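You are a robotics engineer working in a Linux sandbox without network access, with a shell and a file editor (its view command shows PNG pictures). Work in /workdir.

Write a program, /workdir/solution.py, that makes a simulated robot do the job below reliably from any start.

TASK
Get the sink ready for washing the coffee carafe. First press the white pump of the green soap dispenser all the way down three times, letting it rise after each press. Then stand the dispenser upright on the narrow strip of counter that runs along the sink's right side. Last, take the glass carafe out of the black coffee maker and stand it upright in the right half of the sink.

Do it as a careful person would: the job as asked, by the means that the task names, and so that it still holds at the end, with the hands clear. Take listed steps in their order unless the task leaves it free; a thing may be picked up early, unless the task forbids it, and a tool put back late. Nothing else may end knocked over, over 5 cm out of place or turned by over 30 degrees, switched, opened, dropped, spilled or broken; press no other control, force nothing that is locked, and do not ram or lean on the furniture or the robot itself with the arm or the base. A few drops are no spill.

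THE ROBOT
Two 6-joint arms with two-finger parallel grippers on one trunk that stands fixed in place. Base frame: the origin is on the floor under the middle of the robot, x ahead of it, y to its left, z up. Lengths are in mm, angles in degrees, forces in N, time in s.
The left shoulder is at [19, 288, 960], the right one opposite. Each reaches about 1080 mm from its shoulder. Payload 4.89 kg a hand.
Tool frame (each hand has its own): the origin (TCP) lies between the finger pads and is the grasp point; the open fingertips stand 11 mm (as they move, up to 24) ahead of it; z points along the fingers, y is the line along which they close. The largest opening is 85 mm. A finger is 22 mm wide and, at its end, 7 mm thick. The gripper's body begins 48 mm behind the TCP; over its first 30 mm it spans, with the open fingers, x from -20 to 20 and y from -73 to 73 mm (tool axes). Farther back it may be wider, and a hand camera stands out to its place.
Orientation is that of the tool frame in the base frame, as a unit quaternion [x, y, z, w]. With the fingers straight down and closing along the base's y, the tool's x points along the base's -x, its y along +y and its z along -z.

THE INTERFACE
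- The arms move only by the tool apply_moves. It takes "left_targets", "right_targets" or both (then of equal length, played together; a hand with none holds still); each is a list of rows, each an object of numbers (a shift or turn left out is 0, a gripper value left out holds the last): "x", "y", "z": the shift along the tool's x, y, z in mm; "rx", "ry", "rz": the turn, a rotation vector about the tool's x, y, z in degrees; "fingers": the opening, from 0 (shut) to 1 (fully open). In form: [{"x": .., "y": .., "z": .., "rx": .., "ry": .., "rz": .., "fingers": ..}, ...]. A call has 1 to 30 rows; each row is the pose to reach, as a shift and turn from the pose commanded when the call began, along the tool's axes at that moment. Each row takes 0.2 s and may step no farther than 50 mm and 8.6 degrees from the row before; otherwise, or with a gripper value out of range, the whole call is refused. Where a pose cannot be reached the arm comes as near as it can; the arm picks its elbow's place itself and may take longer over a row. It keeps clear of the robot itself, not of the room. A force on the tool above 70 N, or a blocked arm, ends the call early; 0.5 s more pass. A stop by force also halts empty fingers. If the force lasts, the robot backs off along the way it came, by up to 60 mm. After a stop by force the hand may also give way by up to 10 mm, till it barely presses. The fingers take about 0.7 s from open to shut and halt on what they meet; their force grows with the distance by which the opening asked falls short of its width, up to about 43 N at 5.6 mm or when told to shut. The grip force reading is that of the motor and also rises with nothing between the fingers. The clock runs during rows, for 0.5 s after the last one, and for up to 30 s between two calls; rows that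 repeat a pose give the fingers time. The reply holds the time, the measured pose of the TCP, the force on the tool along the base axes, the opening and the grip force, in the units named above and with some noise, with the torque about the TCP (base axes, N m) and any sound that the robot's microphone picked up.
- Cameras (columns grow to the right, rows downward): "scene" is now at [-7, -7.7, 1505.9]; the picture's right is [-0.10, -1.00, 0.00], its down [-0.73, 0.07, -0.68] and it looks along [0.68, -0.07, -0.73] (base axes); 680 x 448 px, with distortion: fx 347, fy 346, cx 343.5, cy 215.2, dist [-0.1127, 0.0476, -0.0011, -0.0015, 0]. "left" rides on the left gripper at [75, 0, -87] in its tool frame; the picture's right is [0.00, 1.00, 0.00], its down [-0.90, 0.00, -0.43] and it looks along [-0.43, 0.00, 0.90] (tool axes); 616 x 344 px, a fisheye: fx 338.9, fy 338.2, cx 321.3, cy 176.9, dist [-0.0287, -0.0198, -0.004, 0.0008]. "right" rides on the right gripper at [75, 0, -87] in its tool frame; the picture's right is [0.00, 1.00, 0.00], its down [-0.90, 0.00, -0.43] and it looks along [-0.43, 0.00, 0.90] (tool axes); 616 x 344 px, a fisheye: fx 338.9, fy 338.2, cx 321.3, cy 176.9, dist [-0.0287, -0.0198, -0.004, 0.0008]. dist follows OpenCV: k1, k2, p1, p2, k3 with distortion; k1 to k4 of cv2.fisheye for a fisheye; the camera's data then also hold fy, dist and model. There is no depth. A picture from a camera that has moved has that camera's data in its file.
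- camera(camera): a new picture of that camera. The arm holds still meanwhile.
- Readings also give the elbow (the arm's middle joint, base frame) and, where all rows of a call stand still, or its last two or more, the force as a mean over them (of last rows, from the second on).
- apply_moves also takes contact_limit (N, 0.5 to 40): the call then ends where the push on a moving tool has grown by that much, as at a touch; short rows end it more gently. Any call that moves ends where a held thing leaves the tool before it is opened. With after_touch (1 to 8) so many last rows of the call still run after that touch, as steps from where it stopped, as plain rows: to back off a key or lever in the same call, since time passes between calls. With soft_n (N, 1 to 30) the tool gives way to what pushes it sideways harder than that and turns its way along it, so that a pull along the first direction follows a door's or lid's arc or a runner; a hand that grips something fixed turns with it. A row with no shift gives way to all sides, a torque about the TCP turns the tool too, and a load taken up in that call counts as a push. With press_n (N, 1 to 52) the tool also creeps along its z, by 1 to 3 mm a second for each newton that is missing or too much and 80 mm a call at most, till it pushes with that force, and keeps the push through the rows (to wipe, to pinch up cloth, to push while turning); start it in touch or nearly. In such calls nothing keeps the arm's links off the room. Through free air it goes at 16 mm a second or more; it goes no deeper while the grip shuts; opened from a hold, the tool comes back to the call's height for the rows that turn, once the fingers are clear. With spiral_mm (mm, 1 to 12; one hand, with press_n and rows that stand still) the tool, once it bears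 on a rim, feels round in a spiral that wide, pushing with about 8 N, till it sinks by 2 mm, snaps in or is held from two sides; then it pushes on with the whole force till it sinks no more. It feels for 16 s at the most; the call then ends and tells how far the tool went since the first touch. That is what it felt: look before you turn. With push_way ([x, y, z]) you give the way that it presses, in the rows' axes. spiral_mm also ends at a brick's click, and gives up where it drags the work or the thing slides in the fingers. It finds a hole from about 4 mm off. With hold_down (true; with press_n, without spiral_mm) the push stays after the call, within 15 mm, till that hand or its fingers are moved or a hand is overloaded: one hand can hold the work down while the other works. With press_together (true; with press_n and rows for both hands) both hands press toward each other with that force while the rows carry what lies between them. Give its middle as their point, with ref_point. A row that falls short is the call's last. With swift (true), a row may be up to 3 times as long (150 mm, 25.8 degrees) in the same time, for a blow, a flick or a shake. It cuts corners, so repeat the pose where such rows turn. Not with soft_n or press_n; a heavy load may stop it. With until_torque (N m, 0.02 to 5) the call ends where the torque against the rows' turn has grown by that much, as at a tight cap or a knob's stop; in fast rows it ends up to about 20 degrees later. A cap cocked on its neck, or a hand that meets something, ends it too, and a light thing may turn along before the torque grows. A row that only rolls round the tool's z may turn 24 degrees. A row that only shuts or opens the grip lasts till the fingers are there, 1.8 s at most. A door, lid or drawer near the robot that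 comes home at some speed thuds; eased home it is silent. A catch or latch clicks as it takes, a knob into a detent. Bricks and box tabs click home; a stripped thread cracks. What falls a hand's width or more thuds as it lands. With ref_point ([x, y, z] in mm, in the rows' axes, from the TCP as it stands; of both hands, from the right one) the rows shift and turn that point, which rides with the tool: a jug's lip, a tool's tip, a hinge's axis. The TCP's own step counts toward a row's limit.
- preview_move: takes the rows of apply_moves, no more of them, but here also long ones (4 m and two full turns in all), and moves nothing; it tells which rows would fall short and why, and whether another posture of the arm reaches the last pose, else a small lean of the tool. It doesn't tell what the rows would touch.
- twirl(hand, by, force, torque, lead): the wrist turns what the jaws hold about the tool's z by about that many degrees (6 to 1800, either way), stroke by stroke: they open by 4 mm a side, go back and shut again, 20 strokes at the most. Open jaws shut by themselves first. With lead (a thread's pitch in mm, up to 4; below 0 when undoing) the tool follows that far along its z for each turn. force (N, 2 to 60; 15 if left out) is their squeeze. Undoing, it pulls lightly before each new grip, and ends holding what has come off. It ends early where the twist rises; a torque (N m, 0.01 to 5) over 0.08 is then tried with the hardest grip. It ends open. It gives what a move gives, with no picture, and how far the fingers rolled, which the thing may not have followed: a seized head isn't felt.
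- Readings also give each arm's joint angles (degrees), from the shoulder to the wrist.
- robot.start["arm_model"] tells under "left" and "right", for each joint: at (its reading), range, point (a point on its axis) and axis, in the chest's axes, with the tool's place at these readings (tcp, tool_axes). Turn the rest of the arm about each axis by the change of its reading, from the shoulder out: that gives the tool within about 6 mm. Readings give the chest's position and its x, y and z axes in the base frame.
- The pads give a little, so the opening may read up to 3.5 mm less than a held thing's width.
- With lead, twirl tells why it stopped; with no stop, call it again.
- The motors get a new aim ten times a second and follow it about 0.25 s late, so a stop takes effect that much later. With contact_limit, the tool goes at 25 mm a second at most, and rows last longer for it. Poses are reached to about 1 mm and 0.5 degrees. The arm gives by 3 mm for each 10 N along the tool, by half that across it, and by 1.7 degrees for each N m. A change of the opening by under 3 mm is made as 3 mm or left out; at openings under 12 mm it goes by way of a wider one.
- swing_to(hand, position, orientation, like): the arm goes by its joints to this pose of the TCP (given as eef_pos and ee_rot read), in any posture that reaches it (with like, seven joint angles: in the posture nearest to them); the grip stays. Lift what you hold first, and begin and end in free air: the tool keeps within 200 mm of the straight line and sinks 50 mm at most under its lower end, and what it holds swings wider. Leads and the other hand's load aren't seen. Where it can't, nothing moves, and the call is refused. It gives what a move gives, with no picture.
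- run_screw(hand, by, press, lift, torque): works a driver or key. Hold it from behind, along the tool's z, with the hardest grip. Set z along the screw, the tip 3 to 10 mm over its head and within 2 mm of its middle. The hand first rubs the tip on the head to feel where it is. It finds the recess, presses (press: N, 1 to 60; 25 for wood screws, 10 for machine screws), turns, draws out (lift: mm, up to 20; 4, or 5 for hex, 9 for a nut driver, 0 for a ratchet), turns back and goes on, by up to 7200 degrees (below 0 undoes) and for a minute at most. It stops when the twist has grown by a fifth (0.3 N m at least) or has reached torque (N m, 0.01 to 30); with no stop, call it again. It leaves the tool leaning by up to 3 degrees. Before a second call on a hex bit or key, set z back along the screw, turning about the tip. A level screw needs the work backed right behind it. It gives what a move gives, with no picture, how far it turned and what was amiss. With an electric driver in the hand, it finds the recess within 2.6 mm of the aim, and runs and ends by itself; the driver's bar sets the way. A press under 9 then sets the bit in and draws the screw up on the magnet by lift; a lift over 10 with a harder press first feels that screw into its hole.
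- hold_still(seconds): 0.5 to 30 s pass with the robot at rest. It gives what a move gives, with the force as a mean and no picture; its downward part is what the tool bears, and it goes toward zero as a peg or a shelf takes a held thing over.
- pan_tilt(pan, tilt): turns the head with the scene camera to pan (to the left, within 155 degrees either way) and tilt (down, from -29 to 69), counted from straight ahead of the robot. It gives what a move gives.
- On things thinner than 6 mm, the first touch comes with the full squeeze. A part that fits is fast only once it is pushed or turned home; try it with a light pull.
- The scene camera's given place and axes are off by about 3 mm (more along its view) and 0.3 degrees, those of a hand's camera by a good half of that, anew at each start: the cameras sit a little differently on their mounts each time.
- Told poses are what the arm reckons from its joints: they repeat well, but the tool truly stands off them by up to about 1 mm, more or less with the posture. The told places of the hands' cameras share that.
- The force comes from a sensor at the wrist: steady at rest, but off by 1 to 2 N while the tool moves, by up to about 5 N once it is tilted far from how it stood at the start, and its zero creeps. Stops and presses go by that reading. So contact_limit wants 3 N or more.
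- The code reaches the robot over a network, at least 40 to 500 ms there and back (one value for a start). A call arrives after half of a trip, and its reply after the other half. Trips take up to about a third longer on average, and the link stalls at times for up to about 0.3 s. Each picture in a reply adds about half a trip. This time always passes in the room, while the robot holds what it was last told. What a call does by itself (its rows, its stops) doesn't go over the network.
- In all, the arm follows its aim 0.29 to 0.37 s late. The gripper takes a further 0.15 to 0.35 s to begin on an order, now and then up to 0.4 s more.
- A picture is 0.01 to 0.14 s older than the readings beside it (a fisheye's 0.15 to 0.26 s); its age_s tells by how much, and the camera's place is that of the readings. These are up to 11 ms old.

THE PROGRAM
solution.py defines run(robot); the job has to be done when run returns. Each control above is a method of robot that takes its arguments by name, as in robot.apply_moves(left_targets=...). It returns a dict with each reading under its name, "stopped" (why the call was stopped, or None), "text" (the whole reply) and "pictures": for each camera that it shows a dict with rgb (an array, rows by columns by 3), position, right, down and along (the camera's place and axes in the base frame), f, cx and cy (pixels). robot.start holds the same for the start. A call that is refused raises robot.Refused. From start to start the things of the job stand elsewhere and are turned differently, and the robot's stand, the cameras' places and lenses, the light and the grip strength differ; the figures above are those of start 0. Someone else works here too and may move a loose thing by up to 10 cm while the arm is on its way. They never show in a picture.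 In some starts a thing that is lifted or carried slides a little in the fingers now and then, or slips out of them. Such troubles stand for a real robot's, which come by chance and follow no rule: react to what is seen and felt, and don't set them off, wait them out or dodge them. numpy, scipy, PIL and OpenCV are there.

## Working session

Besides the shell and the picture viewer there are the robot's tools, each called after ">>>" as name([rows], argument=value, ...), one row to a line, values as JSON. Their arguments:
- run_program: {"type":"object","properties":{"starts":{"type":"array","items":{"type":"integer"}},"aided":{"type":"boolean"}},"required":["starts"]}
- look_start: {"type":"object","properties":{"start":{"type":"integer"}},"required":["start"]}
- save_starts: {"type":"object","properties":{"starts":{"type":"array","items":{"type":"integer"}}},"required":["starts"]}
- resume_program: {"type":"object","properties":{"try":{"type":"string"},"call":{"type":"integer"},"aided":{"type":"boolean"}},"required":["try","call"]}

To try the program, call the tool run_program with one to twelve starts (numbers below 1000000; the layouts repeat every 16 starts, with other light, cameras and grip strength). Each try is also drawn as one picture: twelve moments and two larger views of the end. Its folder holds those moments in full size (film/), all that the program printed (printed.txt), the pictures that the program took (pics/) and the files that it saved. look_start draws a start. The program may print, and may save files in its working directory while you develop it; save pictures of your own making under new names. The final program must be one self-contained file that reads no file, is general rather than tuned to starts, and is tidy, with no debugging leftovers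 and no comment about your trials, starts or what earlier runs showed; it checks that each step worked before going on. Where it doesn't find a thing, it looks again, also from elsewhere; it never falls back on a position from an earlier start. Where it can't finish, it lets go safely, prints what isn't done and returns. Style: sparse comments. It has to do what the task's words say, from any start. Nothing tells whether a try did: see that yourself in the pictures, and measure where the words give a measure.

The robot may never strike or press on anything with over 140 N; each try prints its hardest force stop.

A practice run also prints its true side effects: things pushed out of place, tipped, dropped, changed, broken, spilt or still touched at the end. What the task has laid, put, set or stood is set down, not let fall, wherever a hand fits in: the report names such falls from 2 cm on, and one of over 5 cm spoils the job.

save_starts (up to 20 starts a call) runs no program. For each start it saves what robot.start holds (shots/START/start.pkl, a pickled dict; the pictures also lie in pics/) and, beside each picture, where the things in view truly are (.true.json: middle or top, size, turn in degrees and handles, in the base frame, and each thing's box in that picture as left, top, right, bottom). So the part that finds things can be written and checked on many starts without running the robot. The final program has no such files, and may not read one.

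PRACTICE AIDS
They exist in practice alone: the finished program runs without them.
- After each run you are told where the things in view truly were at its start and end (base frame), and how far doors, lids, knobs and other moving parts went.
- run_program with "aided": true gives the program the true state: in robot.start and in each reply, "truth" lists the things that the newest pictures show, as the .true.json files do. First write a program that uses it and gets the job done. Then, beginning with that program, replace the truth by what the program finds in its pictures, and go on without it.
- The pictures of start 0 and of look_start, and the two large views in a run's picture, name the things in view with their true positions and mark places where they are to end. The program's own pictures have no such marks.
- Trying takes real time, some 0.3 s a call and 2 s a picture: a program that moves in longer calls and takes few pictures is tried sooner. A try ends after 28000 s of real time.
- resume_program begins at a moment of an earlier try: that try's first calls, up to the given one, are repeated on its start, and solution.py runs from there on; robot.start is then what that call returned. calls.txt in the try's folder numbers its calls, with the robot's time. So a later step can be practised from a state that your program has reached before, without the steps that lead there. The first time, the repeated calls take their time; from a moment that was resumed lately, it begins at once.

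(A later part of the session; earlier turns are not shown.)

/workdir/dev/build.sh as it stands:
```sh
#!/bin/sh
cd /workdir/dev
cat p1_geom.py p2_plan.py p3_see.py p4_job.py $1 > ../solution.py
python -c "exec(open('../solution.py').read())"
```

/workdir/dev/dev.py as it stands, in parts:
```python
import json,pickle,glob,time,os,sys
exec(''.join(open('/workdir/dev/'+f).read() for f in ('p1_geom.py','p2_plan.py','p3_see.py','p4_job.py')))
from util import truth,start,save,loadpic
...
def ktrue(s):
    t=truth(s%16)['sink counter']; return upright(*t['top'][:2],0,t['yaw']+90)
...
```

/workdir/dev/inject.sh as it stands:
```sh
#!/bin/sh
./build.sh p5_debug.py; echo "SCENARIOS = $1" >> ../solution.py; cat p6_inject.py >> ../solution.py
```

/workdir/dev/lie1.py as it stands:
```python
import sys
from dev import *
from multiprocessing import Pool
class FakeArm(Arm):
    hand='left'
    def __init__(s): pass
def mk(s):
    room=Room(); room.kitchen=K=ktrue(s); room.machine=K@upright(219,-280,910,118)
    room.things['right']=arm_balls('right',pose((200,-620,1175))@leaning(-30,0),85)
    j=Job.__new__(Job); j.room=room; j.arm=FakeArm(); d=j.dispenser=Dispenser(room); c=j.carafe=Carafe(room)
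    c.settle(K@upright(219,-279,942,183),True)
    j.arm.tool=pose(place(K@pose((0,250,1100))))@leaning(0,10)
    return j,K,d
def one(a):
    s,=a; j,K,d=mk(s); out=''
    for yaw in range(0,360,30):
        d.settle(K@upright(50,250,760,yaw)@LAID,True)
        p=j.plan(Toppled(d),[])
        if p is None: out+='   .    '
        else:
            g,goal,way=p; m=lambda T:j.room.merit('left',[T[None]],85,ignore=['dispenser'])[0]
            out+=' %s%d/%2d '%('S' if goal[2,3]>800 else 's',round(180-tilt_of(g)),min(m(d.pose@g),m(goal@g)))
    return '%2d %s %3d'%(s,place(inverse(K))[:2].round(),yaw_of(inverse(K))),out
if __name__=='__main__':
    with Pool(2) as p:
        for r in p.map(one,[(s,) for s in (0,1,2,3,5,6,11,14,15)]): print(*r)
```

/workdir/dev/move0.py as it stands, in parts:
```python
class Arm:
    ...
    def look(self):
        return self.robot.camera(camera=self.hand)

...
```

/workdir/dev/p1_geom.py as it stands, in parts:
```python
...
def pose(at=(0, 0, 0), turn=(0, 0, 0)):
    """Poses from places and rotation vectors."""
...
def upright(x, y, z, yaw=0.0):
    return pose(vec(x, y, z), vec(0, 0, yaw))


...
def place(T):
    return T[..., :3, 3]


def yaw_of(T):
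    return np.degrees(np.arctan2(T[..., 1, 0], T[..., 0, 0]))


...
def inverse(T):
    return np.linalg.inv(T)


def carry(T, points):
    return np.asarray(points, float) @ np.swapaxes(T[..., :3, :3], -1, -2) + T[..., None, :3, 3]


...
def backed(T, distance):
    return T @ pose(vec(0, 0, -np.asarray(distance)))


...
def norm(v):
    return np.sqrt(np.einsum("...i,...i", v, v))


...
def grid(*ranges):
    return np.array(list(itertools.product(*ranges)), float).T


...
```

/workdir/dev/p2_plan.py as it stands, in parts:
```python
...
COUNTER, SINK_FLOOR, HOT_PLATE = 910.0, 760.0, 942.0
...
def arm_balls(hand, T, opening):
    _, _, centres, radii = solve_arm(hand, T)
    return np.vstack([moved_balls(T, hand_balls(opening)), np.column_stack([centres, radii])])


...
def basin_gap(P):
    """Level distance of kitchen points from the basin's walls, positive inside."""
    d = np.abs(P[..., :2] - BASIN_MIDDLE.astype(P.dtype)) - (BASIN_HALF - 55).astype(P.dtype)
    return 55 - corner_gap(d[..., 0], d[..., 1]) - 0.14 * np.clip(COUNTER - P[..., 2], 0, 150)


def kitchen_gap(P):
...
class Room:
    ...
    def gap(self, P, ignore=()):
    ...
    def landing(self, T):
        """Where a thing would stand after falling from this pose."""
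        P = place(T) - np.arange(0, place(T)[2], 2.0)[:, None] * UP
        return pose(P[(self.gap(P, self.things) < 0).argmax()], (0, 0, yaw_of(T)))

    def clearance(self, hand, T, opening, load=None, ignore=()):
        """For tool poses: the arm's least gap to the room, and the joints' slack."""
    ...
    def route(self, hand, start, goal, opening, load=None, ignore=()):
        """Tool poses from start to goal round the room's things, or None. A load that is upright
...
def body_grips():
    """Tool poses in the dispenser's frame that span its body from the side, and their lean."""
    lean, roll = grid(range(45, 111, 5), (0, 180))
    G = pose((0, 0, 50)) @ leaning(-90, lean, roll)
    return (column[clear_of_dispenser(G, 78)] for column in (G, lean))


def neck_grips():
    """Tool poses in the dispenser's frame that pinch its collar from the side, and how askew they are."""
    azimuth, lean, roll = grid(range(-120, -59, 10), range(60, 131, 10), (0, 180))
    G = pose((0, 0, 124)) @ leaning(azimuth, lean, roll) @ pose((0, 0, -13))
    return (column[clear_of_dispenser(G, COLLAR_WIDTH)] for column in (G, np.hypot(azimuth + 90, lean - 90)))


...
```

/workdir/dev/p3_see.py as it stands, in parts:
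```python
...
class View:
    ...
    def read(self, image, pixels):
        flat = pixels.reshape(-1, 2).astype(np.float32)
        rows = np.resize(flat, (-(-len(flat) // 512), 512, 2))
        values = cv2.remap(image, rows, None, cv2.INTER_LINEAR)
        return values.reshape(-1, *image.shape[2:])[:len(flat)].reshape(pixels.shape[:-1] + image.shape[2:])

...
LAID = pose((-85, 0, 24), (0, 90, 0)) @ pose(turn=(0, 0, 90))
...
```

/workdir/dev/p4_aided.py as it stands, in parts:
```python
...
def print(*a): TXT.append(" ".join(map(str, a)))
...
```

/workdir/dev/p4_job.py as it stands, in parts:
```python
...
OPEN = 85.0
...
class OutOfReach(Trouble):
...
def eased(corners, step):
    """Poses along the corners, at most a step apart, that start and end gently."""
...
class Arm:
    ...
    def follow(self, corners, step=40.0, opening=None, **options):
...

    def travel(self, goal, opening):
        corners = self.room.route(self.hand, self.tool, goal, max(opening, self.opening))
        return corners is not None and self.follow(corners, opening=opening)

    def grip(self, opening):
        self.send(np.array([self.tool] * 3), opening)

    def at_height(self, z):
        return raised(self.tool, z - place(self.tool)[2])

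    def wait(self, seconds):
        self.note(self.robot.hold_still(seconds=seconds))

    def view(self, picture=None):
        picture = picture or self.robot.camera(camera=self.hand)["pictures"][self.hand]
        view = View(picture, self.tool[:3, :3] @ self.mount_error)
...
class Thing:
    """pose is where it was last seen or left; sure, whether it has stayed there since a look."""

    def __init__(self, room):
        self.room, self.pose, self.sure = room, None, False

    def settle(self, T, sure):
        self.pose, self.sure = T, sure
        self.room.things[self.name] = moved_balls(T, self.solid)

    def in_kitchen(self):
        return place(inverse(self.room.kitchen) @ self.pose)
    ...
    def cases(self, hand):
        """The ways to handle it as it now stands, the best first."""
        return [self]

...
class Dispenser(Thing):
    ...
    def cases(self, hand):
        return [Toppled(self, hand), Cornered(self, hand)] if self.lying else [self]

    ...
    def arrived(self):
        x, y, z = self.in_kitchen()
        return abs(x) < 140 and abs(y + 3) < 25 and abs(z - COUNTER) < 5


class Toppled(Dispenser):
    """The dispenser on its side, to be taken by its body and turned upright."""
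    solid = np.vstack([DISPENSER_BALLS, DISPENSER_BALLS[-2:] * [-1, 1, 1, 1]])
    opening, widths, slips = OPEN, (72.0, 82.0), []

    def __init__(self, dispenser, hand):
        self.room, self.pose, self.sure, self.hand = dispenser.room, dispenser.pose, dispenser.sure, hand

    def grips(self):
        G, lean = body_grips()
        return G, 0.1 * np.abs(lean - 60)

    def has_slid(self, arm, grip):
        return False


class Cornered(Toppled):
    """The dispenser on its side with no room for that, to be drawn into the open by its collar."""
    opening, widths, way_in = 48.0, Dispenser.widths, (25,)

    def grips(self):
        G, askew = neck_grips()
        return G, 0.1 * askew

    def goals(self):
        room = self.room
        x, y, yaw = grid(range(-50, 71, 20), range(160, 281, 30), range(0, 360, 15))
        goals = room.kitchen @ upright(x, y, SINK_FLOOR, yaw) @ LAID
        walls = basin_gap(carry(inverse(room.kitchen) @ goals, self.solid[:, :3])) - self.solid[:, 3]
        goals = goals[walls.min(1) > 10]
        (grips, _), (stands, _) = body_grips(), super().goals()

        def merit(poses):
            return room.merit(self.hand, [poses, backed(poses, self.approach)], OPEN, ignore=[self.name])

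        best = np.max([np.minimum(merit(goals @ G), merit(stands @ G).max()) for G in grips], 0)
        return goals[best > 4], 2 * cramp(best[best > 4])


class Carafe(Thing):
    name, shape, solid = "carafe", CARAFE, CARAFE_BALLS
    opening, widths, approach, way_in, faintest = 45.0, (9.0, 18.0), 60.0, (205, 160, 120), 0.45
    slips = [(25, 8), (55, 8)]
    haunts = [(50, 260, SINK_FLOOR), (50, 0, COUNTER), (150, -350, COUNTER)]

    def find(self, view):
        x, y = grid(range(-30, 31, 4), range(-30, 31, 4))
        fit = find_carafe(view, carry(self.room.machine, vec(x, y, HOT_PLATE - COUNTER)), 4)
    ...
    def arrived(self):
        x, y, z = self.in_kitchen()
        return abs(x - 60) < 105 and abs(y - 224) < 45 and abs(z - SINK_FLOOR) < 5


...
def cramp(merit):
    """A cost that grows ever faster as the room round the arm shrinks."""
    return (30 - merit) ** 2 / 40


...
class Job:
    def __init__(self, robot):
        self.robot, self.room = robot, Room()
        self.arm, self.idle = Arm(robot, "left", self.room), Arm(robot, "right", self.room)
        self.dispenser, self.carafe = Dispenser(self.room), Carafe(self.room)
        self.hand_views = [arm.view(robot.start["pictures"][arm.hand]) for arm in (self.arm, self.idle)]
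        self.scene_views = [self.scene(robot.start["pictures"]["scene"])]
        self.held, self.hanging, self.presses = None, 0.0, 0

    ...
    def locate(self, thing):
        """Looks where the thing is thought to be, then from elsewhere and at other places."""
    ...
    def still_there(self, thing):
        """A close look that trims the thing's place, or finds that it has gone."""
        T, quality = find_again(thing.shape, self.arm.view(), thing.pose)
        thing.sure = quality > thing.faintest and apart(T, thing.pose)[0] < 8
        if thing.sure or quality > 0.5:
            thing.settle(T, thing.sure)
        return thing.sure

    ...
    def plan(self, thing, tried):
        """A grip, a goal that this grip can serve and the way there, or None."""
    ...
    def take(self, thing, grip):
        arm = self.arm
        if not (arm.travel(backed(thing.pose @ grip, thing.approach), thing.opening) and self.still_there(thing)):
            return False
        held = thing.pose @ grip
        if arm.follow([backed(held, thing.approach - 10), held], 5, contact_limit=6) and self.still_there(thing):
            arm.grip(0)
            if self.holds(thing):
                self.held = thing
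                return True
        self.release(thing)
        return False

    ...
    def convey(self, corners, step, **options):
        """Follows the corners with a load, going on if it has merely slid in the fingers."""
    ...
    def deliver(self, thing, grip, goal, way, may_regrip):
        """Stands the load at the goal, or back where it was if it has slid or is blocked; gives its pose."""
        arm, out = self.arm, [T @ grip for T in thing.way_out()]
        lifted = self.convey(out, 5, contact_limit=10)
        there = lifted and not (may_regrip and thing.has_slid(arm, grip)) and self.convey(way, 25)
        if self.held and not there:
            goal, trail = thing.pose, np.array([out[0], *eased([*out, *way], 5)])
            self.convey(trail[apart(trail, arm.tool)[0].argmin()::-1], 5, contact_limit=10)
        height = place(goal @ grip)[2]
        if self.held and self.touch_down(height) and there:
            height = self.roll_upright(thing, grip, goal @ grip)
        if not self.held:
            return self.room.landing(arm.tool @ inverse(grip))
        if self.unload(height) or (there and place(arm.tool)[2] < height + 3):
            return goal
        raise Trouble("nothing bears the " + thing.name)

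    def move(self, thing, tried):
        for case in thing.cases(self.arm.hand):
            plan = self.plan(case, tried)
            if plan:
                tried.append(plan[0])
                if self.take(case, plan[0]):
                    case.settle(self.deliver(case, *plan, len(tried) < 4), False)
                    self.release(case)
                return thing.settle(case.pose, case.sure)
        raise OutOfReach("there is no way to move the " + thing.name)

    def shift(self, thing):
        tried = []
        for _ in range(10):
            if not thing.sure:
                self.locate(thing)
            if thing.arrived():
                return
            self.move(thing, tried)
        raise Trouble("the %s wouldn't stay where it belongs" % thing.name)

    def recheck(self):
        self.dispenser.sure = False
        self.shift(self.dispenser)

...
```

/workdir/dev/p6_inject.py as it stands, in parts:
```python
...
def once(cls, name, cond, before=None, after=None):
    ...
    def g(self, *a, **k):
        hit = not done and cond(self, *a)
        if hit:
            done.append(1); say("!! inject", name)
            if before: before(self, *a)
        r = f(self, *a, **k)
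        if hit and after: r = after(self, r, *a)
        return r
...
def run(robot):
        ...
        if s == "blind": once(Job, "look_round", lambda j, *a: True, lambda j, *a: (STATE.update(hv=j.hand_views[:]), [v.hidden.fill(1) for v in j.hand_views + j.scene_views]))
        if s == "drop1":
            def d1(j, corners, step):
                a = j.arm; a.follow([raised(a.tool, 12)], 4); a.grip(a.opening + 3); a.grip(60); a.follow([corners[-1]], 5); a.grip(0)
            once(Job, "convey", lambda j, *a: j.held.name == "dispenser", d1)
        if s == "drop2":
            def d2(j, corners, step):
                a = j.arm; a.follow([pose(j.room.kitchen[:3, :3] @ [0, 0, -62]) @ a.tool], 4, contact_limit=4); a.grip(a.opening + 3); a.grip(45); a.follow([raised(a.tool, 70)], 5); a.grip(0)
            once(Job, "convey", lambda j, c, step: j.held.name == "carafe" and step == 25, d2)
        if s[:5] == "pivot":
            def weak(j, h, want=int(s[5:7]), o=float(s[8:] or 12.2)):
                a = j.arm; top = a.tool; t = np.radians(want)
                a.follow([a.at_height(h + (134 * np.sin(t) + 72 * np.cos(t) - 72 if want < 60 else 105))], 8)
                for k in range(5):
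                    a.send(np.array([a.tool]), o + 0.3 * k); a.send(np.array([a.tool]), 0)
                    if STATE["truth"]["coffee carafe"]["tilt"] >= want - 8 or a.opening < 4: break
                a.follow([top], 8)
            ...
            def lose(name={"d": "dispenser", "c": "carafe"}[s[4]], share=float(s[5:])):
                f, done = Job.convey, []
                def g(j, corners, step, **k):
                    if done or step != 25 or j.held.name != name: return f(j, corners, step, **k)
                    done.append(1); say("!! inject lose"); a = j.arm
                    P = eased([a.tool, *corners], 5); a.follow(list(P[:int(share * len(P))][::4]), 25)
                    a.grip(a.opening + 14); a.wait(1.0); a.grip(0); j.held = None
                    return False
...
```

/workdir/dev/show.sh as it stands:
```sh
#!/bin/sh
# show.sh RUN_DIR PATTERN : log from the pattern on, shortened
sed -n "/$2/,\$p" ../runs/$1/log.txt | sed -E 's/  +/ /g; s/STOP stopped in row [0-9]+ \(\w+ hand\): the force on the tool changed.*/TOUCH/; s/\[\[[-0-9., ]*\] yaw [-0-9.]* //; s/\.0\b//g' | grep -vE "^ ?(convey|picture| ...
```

```bash
cd /workdir/dev; ./show.sh 042_start0 inject | cut -c1-200 | sed -E "s/'hardest press.*//" | head -100
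```

```text
!! inject convey
 #48 t 99.3 l n8 cl - at [881.2 90.7 964. ] F [-0.2 -0.4 -2.6] o 30.7 tilt 1 [834, 972]] 
 #49 t 103.1 l n15 cl - at [881.1 90.5 963.6] F [-0.4 -0.4 -2.2] o 30.7 tilt 27 [835, 996]] 
 #50 t 105.5 l n3 cl - at [881.2 90.6 963.9] F [ 0.2 -0.5 0.5] o 69.4 tilt 90 [757, 812]] 
 #51 t 108.7 l n12 cl - at [ 881.5 90.7 1084.1] F [ 0.6 -0.3 0.2] o 70.1 tilt 90 [757, 812]] 
 #52 t 111.1 l n3 cl - at [ 881.5 90.7 1084. ] F [ 0.5 -0.3 0.1] o 0 tilt 90 [757, 812]] 
 #53 t 116.3 l n22 cl - at [ 767.8 -107.7 1095.5] F [-0.1 0. 0.2] o 0 tilt 90 [757, 812]] 
 deliver [100. -2.9 912.1] yaw -69.9 (0.2s)
 #54 t 118.5 l n3 cl - at [ 767.8 -107.7 1095.4] F [ 0. -0.1 0.2] o 64.6 
 #55 t 122.7 l n17 cl 10 at [ 756.1 -64.2 1148.6] F [-0.3 -0.5 0.2] o 64.6 
 release dispenser None [ 771.2 -118.9 912.1] -115 K [100. -2.9 912.1] yaw -69.9 tilt 90 [757, 812]] (0.0s)
 #56 t 126 l n12 cl - at [ 709.8 -11.5 1177.6] F [ 0.3 -0.1 -0.1] o 85.1 
 find q 0.79 (1.0s)
 #58 t 130.9 l n14 cl - at [ 864.4 150.7 1048.6] F [ 0.4 -0.1 0.1] o 85.1 
 find q 0.70 (1.6s)
 locate dispenser None [952. 61.6 784. ] 5 K [100.4 252.6 784. ] yaw 49.5 tilt 90 [757, 812]] (2.8s)
 plan None (0.0s)
 plan lean 110 at [ -4.2 11.5 119.6] goal [-12.5 293.6 784. ] yaw 30 merit 5 8 way gap -8 slack 15 (1.7s)
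 #60 t 139.3 l n16 cl - at [932.7 -36.1 857.4] F [-0.1 0.3 0.3] o 48.3 
 again q 0.29 shift [ 2.3 -0.7 0. ]
 still_there dispenser True [954.3 60.8 784. ] 5 K [102.5 253.7 784. ] yaw 50.1 tilt 90 [757, 812]] (0.2s)
 #62 t 144 l n17 cl 6 at [960.4 -58.3 795.6] F [0. 0.2 0.5] o 48.3 
 again q 0.21 shift [-10.9 6.9 0. ]
 still_there dispenser False [954.3 60.8 784. ] 5 K [102.5 253.7 784. ] yaw 50.1 tilt 90 [757, 812]] (0.2s)
 #64 t 145.9 l n3 cl - at [960.5 -58.3 795.7] F [0.2 0.2 0.6] o 48.3 
 #65 t 150.1 l n17 cl 10 at [936.4 -36.9 857.2] F [ 0.2 -0.1 -0.1] o 48.3 
 release dispenser None [954.3 60.8 784. ] 5 K [102.5 253.7 784. ] yaw 50.1 tilt 90 [757, 812]] (0.0s)
 take dispenser False [954.3 60.8 784. ] 5 K [102.5 253.7 784. ] yaw 50.1 tilt 90 [757, 812]] (1.2s)
 #66 t 154.9 l n16 cl - at [ 864.3 147.3 1050.2] F [ 0.1 0.2 -0.2] o 85.1 
 find q 0.61 (1.9s)
 #68 t 161.1 l n16 cl - at [ 832.1 30. 1048.7] F [ 0.7 0.9 -0.3] o 85.1 
 find q 0.77 (1.2s)
 locate dispenser None [955.2 60.7 784. ] 4 K [103.3 254.3 784. ] yaw 48.9 tilt 90 [757, 812]] (4.0s)
 plan None (0.0s)
 plan lean 110 at [ -4.2 11.5 119.6] goal [-12.5 293.6 784. ] yaw 30 merit 5 8 way gap -10 slack 14 (1.6s)
 #70 t 170.3 l n23 cl - at [935.2 -36.5 857.8] F [0. 0.8 0.1] o 48.3 
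 again q 0.36 shift [0.2 0.5 0. ]
 still_there dispenser True [955.4 61.2 784. ] 3 K [103.1 254.7 784. ] yaw 48 tilt 90 [757, 812]] (0.2s)
 #72 t 174.9 l n17 cl 6 at [957.8 -58.1 795.8] F [0. 0.4 0.3] o 48.3 
 again q 0.23 shift [11.5 6.7 0. ]
 still_there dispenser False [955.4 61.2 784. ] 3 K [103.1 254.7 784. ] yaw 48 tilt 90 [757, 812]] (0.1s)
 #74 t 176.7 l n3 cl - at [957.8 -58.1 795.8] F [0.1 0.3 0.2] o 48.3 
 #75 t 180.9 l n17 cl 10 at [934.7 -35.1 857.5] F [ 0. 0.3 -0.2] o 48.3 
 release dispenser None [955.4 61.2 784. ] 3 K [103.1 254.7 784. ] yaw 48 tilt 90 [757, 812]] (0.0s)
 take dispenser False [955.4 61.2 784. ] 3 K [103.1 254.7 784. ] yaw 48 tilt 90 [757, 812]] (1.2s)
 #76 t 185.3 l n15 cl - at [ 867.5 149. 1047.9] F [0. 0. 0.] o 85.1 
 find q 0.68 (1.1s)
 #78 t 190.7 l n16 cl - at [ 832.3 29.8 1049.5] F [ 0.2 0.7 -0.1] o 85.1 
 find q 0.73 (0.7s)
 locate dispenser None [954.7 60.7 784. ] 4 K [103. 253.9 784. ] yaw 49.1 tilt 90 [757, 812]] (2.5s)
 plan None (0.0s)
 plan lean 110 at [ -4.2 11.5 119.6] goal [-12.5 293.6 784. ] yaw 30 merit 5 8 way gap -10 slack 14 (1.1s)
 #80 t 198.6 l n23 cl - at [935. -36.1 857.5] F [ 0.3 0.2 -0.1] o 48.3 
 again q 0.30 shift [ 1. -0.5 0. ]
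 still_there dispenser True [955.7 60.2 784. ] 3 K [104. 254.3 784. ] yaw 47.7 tilt 90 [757, 812]] (0.1s)
 #82 t 203.1 l n17 cl 6 at [956.9 -59.8 795.3] F [-0.2 0.3 0.3] o 48.3 
 again q 0.14 shift [-10.5 3.9 0. ]
 still_there dispenser False [955.7 60.2 784. ] 3 K [104. 254.3 784. ] yaw 47.7 tilt 90 [757, 812]] (0.1s)
 #84 t 204.9 l n3 cl - at [956.9 -59.8 795.4] F [-0.3 0.3 0.2] o 48.3 
 #85 t 209.2 l n17 cl 10 at [933.2 -36.6 857.1] F [ 0.4 0.1 -0.3] o 48.3 
 release dispenser None [955.7 60.2 784. ] 3 K [104. 254.3 784. ] yaw 47.7 tilt 90 [757, 812]] (0.0s)
 take dispenser False [955.7 60.2 784. ] 3 K [104. 254.3 784. ] yaw 47.7 tilt 90 [757, 812]] (0.8s)
 #86 t 213.8 l n16 cl - at [ 870.1 149.2 1048.5] F [ 0. -0.3 -0.5] o 85.1 
 find q 0.72 (1.0s)
 #88 t 219.1 l n16 cl - at [ 802.1 21.6 1025.1] F [0.7 0.8 0.2] o 85.1 
 find q 0.68 (1.2s)
 locate dispenser None [955.7 60.7 784. ] 4 K [103.7 254.6 784. ] yaw 48.6 tilt 90 [757, 812]] (2.9s)
 plan None (0.0s)
 plan None (0.5s)
 #90 t 224.8 l n14 cl - at [ 564.8 418. 1155.9] F [ 0.6 0.1 -0.2] o 85.1 
 #91 t 228.3 l n14 cl - at [ 400. 699.1 1252.2] F [ 0.4 -0.1 -0.1] o 85.1 
 #92 t 234.7 r n25 cl - at [ 799.4 61.7 1024.1] F [-1.1 -0.3 -0.8] o 85.1 
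 find q 0.60 (1.1s)
 #94 t 239.9 r n12 cl - at [ 853.4 1.2 1049.4] F [-1. 0.9 -0.9] o 85.1 
 find q 0.80 (1.1s)
 locate dispenser None [955.7 61.9 784. ] 3 K [102.8 255.4 784. ] yaw 48.2 tilt 90 [757, 812]] (3.4s)
 plan None (0.0s)
 plan lean 100 at [ -4.4 12. 121.7] goal [-70.1 280.1 784. ] yaw 45 merit 3 8 way gap -8 slack 8 (1.4s)
 #96 t 249.3 r n25 cl - at [930.9 -43.9 871.8] F [10.2 19.7 16.8] o 48.6 
 take dispenser False [955.7 61.9 784. ] 3 K [102.8 255.4 784. ] yaw 48.2 tilt 90 [757, 812]] (0.9s)
 plan None (0.0s)
 plan lean 100 at [ -4.4 12. 121.7] goal [-70.1 280.1 784. ] yaw 45 merit 3 8 way gap -8 slack 8 (1.2s)
 #97 t 253.9 r n9 cl - at [938. -42.3 867.3] F [ 7.3 29.9 17.7] o 49.6 
 take dispenser False [955.7 61.9 784. ] 3 K [102.8 255.4 784. ] yaw 48.2 tilt 90 [757, 812]] (0.8s)
 plan None (0.0s)
 plan lean 100 at [ -4.4 12. 121.7] goal [-70.1 280.1 784. ] yaw 45 merit 3 8 way gap -8 slack 8 (1.1s)
 #98 t 257.6 r n9 cl - at [932.2 -46.8 824.9] F [ 3.5 3.8 -2.8] o 47.4 STOP stopped in row 8 (right hand): the force on the tool passed its limit at 79 N (the readings ar
 take dispenser False [955.7 61.9 784. ] 3 K [102.8 255.4 784. ] yaw 48.2 tilt 90 [757, 812]] (0.6s)
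 plan None (0.0s)
 plan None (0.4s)
 #99 t 262.9 r n17 cl - at [ 486.9 -50.7 1002.8] F [ 0.1 0. -0.7] o 84.8 ['stops so far: 1, the hardest at 79 N']
 #100 t 268 r n18 cl - at [ 300.8 -379.4 1176.6] F [ 0.2 1.1 -0.7] o 84.8 ['stops so far: 1, the hardest at 79 N']
 #101 t 271.8 l n14 cl - at [ 660.7 314.4 1129.5] F [ 0.3 0.7 -0.4] o 85.1 ['stops so far: 1, the hardest at 79 N']
 #102 t 275.2 l n13 cl - at [ 831.3 61.9 1049.8] F [0.1 0.4 0.1] o 85.1 ['stops so far: 1, the hardest at 79 N']
 find q 0.69 (0.8s)
 #104 t 280.3 l n16 cl - at [ 871.5 198.6 1025.3] F [ 0. -0.2 0.1] o 85.1 ['stops so far: 1, the hardest at 79 N']
 find q 0.68 (1.3s)
 locate dispenser None [946.1 65.7 784. ] 5 K [ 93.3 251.4 784. ] yaw 50.3 tilt 90 [757, 812]] (2.1s)
 plan None (0.0s)
 plan lean 110 at [ -4.2 11.5 119.6] goal [-12.5 293.6 784. ] yaw 30 merit 6 8 way gap -2 slack 19 (1.4s)
```

View /workdir/runs/042_start0/film.png

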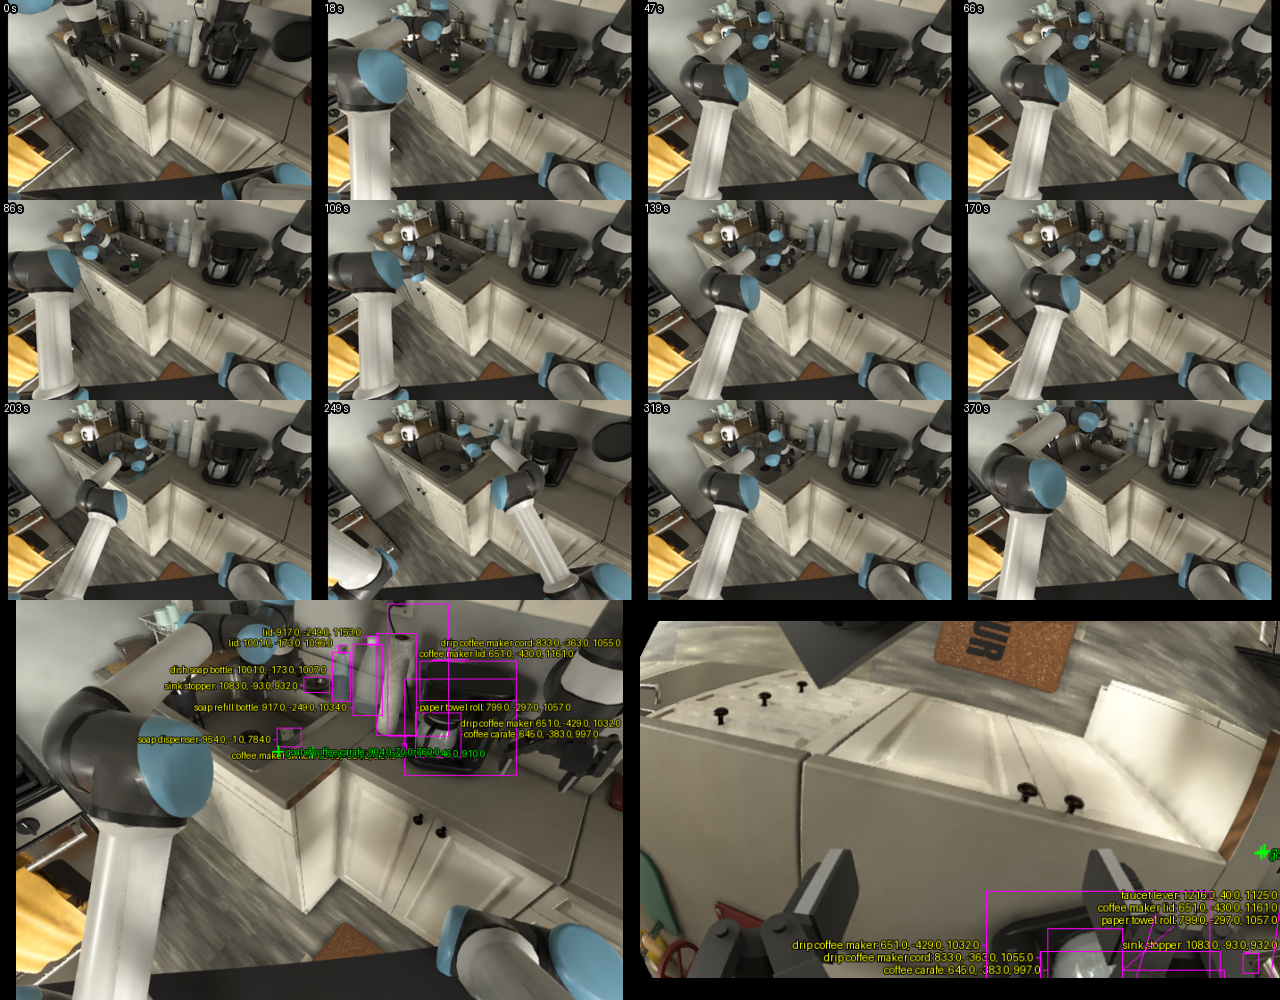

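```bash
cd /workdir/dev; grep -n "survey" ../runs/042_start0/log.txt | cut -c1-160; grep -E "#(96|97|98) " ../runs/042_start0/log.txt | cut -c1-420; grep -B6 "#96 " ../runs/042_start0/log.txt | cut -c1-200; cat > t37.py <<'E'
from dev import *
K=ktrue(0)
G,ask=neck_grips()
D=pose((955.7,61.9,784),(0,0,0))@K@pose(-place(K)*0); D=upright(955.7,61.9,784,3-90)@pose(turn=(0,90,0))@pose(turn=(0,0,90))
print(yaw_of(D),D[:3,2])
for g in G:
    if norm(place(g)-[-4.4,12,121.7])<0.3:
        T=backed(D@g,70); print(place(T),T[:3,2],T[:3,0])
        for at in (place(T),(930.9,-43.9,871.8)):
            U=T.copy(); U[:3,3]=at
            B=arm_balls('right',U,48); P=carry(inverse(K),B[:,:3]); gap=kitchen_gap(P)-B[:,3]
            for i in np.argsort(gap)[:3]: print('   ',i,P[i],B[i,3],round(gap[i]), carry(inverse(U),B[i:i+1,:3])[0])
E
python t37.py
```

```text
10:survey K [705.8 -42.7   0. ] -45.0 M [ 218.1 -281.4  910. ] yaw 118.4 mount [ 2.1  0.6 -1.8] (9.4s)
        #96 t 249.3 r n25 cl - at [930.9 -43.9 871.8] F [10.2 19.7 16.8] o 48.6   
        #97 t 253.9 r n9 cl - at [938.  -42.3 867.3] F [ 7.3 29.9 17.7] o 49.6   
        #98 t 257.6 r n9 cl - at [932.2 -46.8 824.9] F [ 3.5  3.8 -2.8] o 47.4  STOP stopped in row 8 (right hand): the force on the tool passed its limit at 79 N (the readings are from after the ['stops so far: 1, the hardest at 79 N']
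  find q 0.80 (1.1s)
 locate dispenser None [955.7  61.9 784. ] 3 K [102.8 255.4 784. ] yaw 48.2 [[958.0, -5.0, 784.0] yaw 5.0 tilt 90 [757.0, 812.0]] (3.4s)
 plan None (0.0s)
  route 4 (1.0s)
 plan lean 100 at [ -4.4  12.  121.7] goal [-70.1 280.1 784. ] yaw 45.0 merit 3.0 8.0 way gap -8 slack 8 (1.4s)
  route 4 (0.9s)
        #96 t 249.3 r n25 cl - at [930.9 -43.9 871.8] F [10.2 19.7 16.8] o 48.6   
3.0000000000000044 [ 0.1 -1.   0. ]
[933.5 -49.  860.8] [ 0.3 -0.2 -0.9] [ 0.   1.  -0.2]
    10 [103.4 113.1 917.1] 19.0 4 [ -0. -52. -80.]
    9 [114.1 120.4 902.8] 19.0 10 [ -0. -45. -62.]
    8 [131.3 131.  876. ] 19.0 17 [ -0.  -36.  -29.7]
    10 [ 97.9 114.9 928. ] 19.0 10 [ -0. -52. -80.]
    9 [108.7 122.2 913.8] 19.0 13 [ -0. -45. -62.]
    8 [125.8 132.8 887. ] 19.0 21 [ -0.  -36.  -29.7]
[933.5 -49.  860.8] [ 0.3 -0.2 -0.9] [-0.  -1.   0.2]
    4 [103.4 113.1 917.1] 19.0 4 [  0.  52. -80.]
    3 [114.1 120.4 902.8] 19.0 10 [  0.  45. -62.]
    2 [131.3 131.  876. ] 19.0 17 [  0.   36.  -29.7]
    4 [ 97.9 114.9 928. ] 19.0 10 [  0.  52. -80.]
    3 [108.7 122.2 913.8] 19.0 13 [  0.  45. -62.]
    2 [125.8 132.8 887. ] 19.0 21 [  0.   36.  -29.7]
```

```bash
cd /workdir/dev; ./show.sh 042_start9 inject | cut -c1-200 | grep -v "^ *#" | head -20; cat lie3.py; for r in ../runs/03[0-5]*/log.txt; do grep -h " plan lean" $r; done | sed -E 's/.*merit ([-0-9.]+) ([-0-9.]+).*/\1 \2/' | awk '{print int($1/5)*5}' | sort -n | uniq -c
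```

```text
!! inject lose
 deliver [ 91.2 15. 912.7] yaw 106.7 (0.2s)
 release dispenser None [670.3 478.6 912.7] 107 K [ 91.2 15. 912.7] yaw 106.7 tilt 90 [907, 962]] (0.0s)
 find q 0.88 (1.5s)
 find q 0.82 (1.6s)
 locate dispenser None [698. 488.3 934. ] 105 K [118.8 24.3 934. ] yaw 105.4 tilt 90 [907, 962]] (3.3s)
 plan None (0.1s)
 plan None (0.9s)
 find q 0.80 (2.1s)
 find q 0.83 (2.1s)
 locate dispenser None [697.9 484.1 934. ] 105 K [118.7 20.1 934. ] yaw 105.1 tilt 90 [907, 962]] (4.3s)
 plan None (0.0s)
 plan None (0.2s)
 find q 0.85 (1.6s)
 find q 0.87 (1.6s)
 locate dispenser None [695.9 488.3 934. ] 105 K [116.6 24.3 934. ] yaw 104.5 tilt 90 [907, 962]] (3.3s)
 plan None (0.1s)
 plan None (0.9s)
from lie1 import *
import collections
def one(a):
    s,seed=a; j,K,d=mk(s); rng=np.random.default_rng(seed*16+s); t0=time.process_time()
    while True:
        x,y,yaw=rng.uniform(-90,150),rng.uniform(130,310),rng.uniform(0,360)
        T=upright(x,y,760,yaw)@LAID
        if (basin_gap(carry(T,d.solid[:,:3]))-d.solid[:,3]).min()>0: break
    d.settle(K@T,True); res=''
    for step in range(3):
        for c in d.cases('left'):
            p=j.plan(c,[])
            if p: break
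        if not p: res+='X'; break
        res+=type(c).__name__[0]
        d.settle(p[1],True)
        if not d.lying: break
    return s,round(x),round(y),round(yaw),res,round(time.process_time()-t0)
if __name__=='__main__':
    with Pool(2) as p: R=p.map(one,[(s,k) for s in eval(sys.argv[1]) for k in range(int(sys.argv[2]))],1)
    for s in eval(sys.argv[1]): print(s,dict(collections.Counter(r[4] for r in R if r[0]==s)),'max t',max(r[5] for r in R if r[0]==s),'fail',[r[1:4] for r in R if r[0]==s and 'X' in r[4]])
      1 10
      1 15
     14 20
     11 25
      2 35
      3 40
      5 45
      2 50
      1 55
      1 65
      1 70
      1 75
```

```bash
cd /workdir/dev; cat lie1.py | head -30; python - <<'E'
s=open('p4_job.py').read()
old=s[s.index('class Cornered(Toppled):'):s.index('class Carafe(Thing):')]
new='''class Askew(Toppled):
    """The dispenser on its side with no room for that, to be laid better on the sink's floor first."""

    def goals(self):
        room = self.room
        x, y, yaw = grid(range(-50, 71, 20), range(160, 281, 30), range(0, 360, 15))
        goals = room.kitchen @ upright(x, y, SINK_FLOOR, yaw) @ LAID
        walls = basin_gap(carry(inverse(room.kitchen) @ goals, self.solid[:, :3])) - self.solid[:, 3]
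        goals = goals[walls.min(1) > 10]
        (grips, _), (stands, _) = body_grips(), super().goals()

        def merit(poses):
            return room.merit(self.hand, [poses, backed(poses, self.approach)], OPEN, ignore=[self.name])

        best = np.max([np.minimum(merit(goals @ G), merit(stands @ G).max()) for G in grips], 0)
        return goals[best > 4], 2 * cramp(best[best > 4])


class Cornered(Askew):
    """The same with no room round its body, to be drawn into the open by its collar."""
    opening, widths, way_in = 48.0, Dispenser.widths, (25,)

    def grips(self):
        G, askew = neck_grips()
        return G, 0.1 * askew


'''
s=s.replace(old,new)
s=s.replace("return [Toppled(self, hand), Cornered(self, hand)] if self.lying else [self]","return [case(self, hand) for case in (Toppled, Askew, Cornered)] if self.lying else [self]")
open('p4_job.py','w').write(s)
E
cat > lie4.py <<'E'
from lie1 import *
import collections
def one(a):
    s,seed=a; j,K,d=mk(s); rng=np.random.default_rng(seed*16+s); t0=time.process_time()
    while True:
        x,y,yaw=rng.uniform(-100,200),rng.uniform(-120,50),rng.uniform(0,360)
        T=upright(x,y,910,yaw)@LAID
        c=carry(T,[[0,0,50]])[0]
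        if kitchen_gap(np.array([c[0],c[1],905]))<-5 and (kitchen_gap(carry(T,d.solid[:,:3])+[0,0,30])-d.solid[:,3]).min()>-10: break
    d.settle(K@T,True); res=''
    for step in range(3):
        for c in d.cases('left'):
            p=j.plan(c,[])
            if p: break
        if not p: res+='X'; break
        res+=type(c).__name__[0]
        d.settle(p[1],True)
        if not d.lying: break
    return s,round(x),round(y),round(yaw),res,round(time.process_time()-t0)
if __name__=='__main__':
    with Pool(2) as p: R=p.map(one,[(s,k) for s in eval(sys.argv[1]) for k in range(int(sys.argv[2]))],1)
    for s in eval(sys.argv[1]): print(s,dict(collections.Counter(r[4] for r in R if r[0]==s)),'max t',max(r[5] for r in R if r[0]==s),'fail',[r[1:4] for r in R if r[0]==s and 'X' in r[4]])
E
export OMP_NUM_THREADS=1; timeout 280 python lie4.py "(9,0,11,5)" 12; timeout 280 python lie3.py "(9,0,11,5)" 16
```

```text
import sys
from dev import *
from multiprocessing import Pool
class FakeArm(Arm):
    hand='left'
    def __init__(s): pass
def mk(s):
    room=Room(); room.kitchen=K=ktrue(s); room.machine=K@upright(219,-280,910,118)
    room.things['right']=arm_balls('right',pose((200,-620,1175))@leaning(-30,0),85)
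    j=Job.__new__(Job); j.room=room; j.arm=FakeArm(); d=j.dispenser=Dispenser(room); c=j.carafe=Carafe(room)
    c.settle(K@upright(219,-279,942,183),True)
    j.arm.tool=pose(place(K@pose((0,250,1100))))@leaning(0,10)
    return j,K,d
def one(a):
    s,=a; j,K,d=mk(s); out=''
    for yaw in range(0,360,30):
        d.settle(K@upright(50,250,760,yaw)@LAID,True)
        p=j.plan(Toppled(d),[])
        if p is None: out+='   .    '
        else:
            g,goal,way=p; m=lambda T:j.room.merit('left',[T[None]],85,ignore=['dispenser'])[0]
            out+=' %s%d/%2d '%('S' if goal[2,3]>800 else 's',round(180-tilt_of(g)),min(m(d.pose@g),m(goal@g)))
    return '%2d %s %3d'%(s,place(inverse(K))[:2].round(),yaw_of(inverse(K))),out
if __name__=='__main__':
    with Pool(2) as p:
        for r in p.map(one,[(s,) for s in (0,1,2,3,5,6,11,14,15)]): print(*r)
9 {'T': 10, 'AT': 2} max t 4 fail []
0 {'AT': 4, 'T': 7, 'CT': 1} max t 4 fail []
11 {'T': 6, 'CT': 6} max t 3 fail []
5 {'T': 12} max t 1 fail []
9 {'T': 12, 'AT': 3, 'CT': 1} max t 5 fail []
0 {'CT': 2, 'AT': 8, 'T': 5, 'X': 1} max t 3 fail [(139, 253, 75)]
11 {'CT': 7, 'X': 7, 'AT': 1, 'T': 1} max t 2 fail [(77, 186, 44), (111, 236, 81), (51, 279, 42), (74, 298, 271), (124, 222, 88), (97, 192, 31), (42, 290, 79)]
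5 {'T': 14, 'AT': 2} max t 3 fail []
```

```bash
cd /workdir/dev; python - <<'E'
s=open('p4_job.py').read()
def rep(a,b):
    global s
    assert s.count(a)==1,(a,s.count(a))
    s=s.replace(a,b)
rep('''    def travel(self, goal, opening):
        corners = self.room.route(self.hand, self.tool, goal, max(opening, self.opening))
        return corners is not None and self.follow(corners, opening=opening)
''','''    def travel(self, goal, opening):
        """Goes round the room's things. A tight last stretch is taken by feel, and back again at a touch."""
        width = max(opening, self.opening)
        corners = self.room.route(self.hand, self.tool, goal, width)
        if corners is None:
            return False
        poses = eased([self.tool, *corners], 5)
        roomy = np.flatnonzero(self.room.clearance(self.hand, poses, width)[0] > 15).max(initial=0)
        if not self.follow(poses[:roomy + 1], opening=opening):
            return False
        if roomy == len(poses) - 1 or self.follow(poses[roomy:], 5, contact_limit=8):
            return True
        self.follow([poses[roomy]], 5)
        return False
''')
rep('''    """pose is where it was last seen or left; sure, whether it has stayed there since a look."""
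''','''    """pose is where it was last seen or left; sure, whether it has stayed there since a look."""
    pace, shows_in_grip = dict(step=25), True
''')
rep('''    opening, widths, slips = OPEN, (72.0, 82.0), []
''','''    opening, widths, slips = OPEN, (72.0, 82.0), []
    pace, shows_in_grip = dict(step=5, contact_limit=12), False
''')
rep('''        if arm.follow([backed(held, thing.approach - 10), held], 5, contact_limit=6) and self.still_there(thing):
''','''        there = arm.follow([backed(held, thing.approach - 10), held], 5, contact_limit=6)
        if there and (not thing.shows_in_grip or self.still_there(thing)):
''')
rep('and self.convey(way, 25)','and self.convey(way, **thing.pace)')
rep('''        if not self.held:
            return self.room.landing(arm.tool @ inverse(grip))
''','''        self.fallen = not self.held
        if self.fallen:
            print("The %s slipped out of the fingers." % thing.name)
            return self.room.landing(arm.tool @ inverse(grip))
''')
rep('''                return thing.settle(case.pose, case.sure)
        raise OutOfReach("there is no way to move the " + thing.name)

    def shift(self, thing):
        tried = []
        for _ in range(10):
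            if not thing.sure:
                self.locate(thing)
            if thing.arrived():
                return
            self.move(thing, tried)
        raise''','''                thing.settle(case.pose, case.sure)
                return True
        return False

    def shift(self, thing):
        """Brings the thing to its goal. One that has merely fallen there is taken up again and set down."""
        tried, self.fallen = [], False
        for _ in range(10):
            if not thing.sure:
                self.locate(thing)
            if (self.fallen or not thing.arrived()) and self.move(thing, tried):
                continue
            if thing.arrived():
                return
            raise OutOfReach("there is no way to move the " + thing.name)
        raise''')
rep('''    def move(self, thing, tried):
''','''    def move(self, thing, tried):
        """One try at it, if there is a way."""
''')
rep('self.held, self.hanging, self.presses = None, 0.0, 0','self.held, self.hanging, self.fallen, self.presses = None, 0.0, False, 0')
open('p4_job.py','w').write(s)
s=open('p6_inject.py').read()
s=s.replace('lambda j, c, step: j.held.name','lambda j, c, step=0: j.held.name').replace('def g(j, corners, step, **k):','def g(j, corners, step, **k):')
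s=s.replace('''        hit = not done and cond(self, *a)
''','''        if "step" in k: a = (*a, k.pop("step"))
        hit = not done and cond(self, *a)
''')
open('p6_inject.py','w').write(s)
E
grep -n "def arrived" -A3 p4_job.py
```

```text
207:    def arrived(self):
208-        x, y, z = self.in_kitchen()
209-        return abs(x) < 140 and abs(y + 3) < 25 and abs(z - COUNTER) < 5
210-
--
315:    def arrived(self):
316-        x, y, z = self.in_kitchen()
317-        return abs(x - 60) < 105 and abs(y - 224) < 45 and abs(z - SINK_FLOOR) < 5
318-
```

```bash
cd /workdir/dev; ./inject.sh '{0:"fall40,220,180", 3:"losec0.95", 9:"losed0.9", 12:"losed0.7", 13:"losed0.45", 10:"losed0.8", 15:"losed0.97", 1:"losed0.55"}'; python -c "exec(open('../solution.py').read())" && echo ok
```

```text
ok
```

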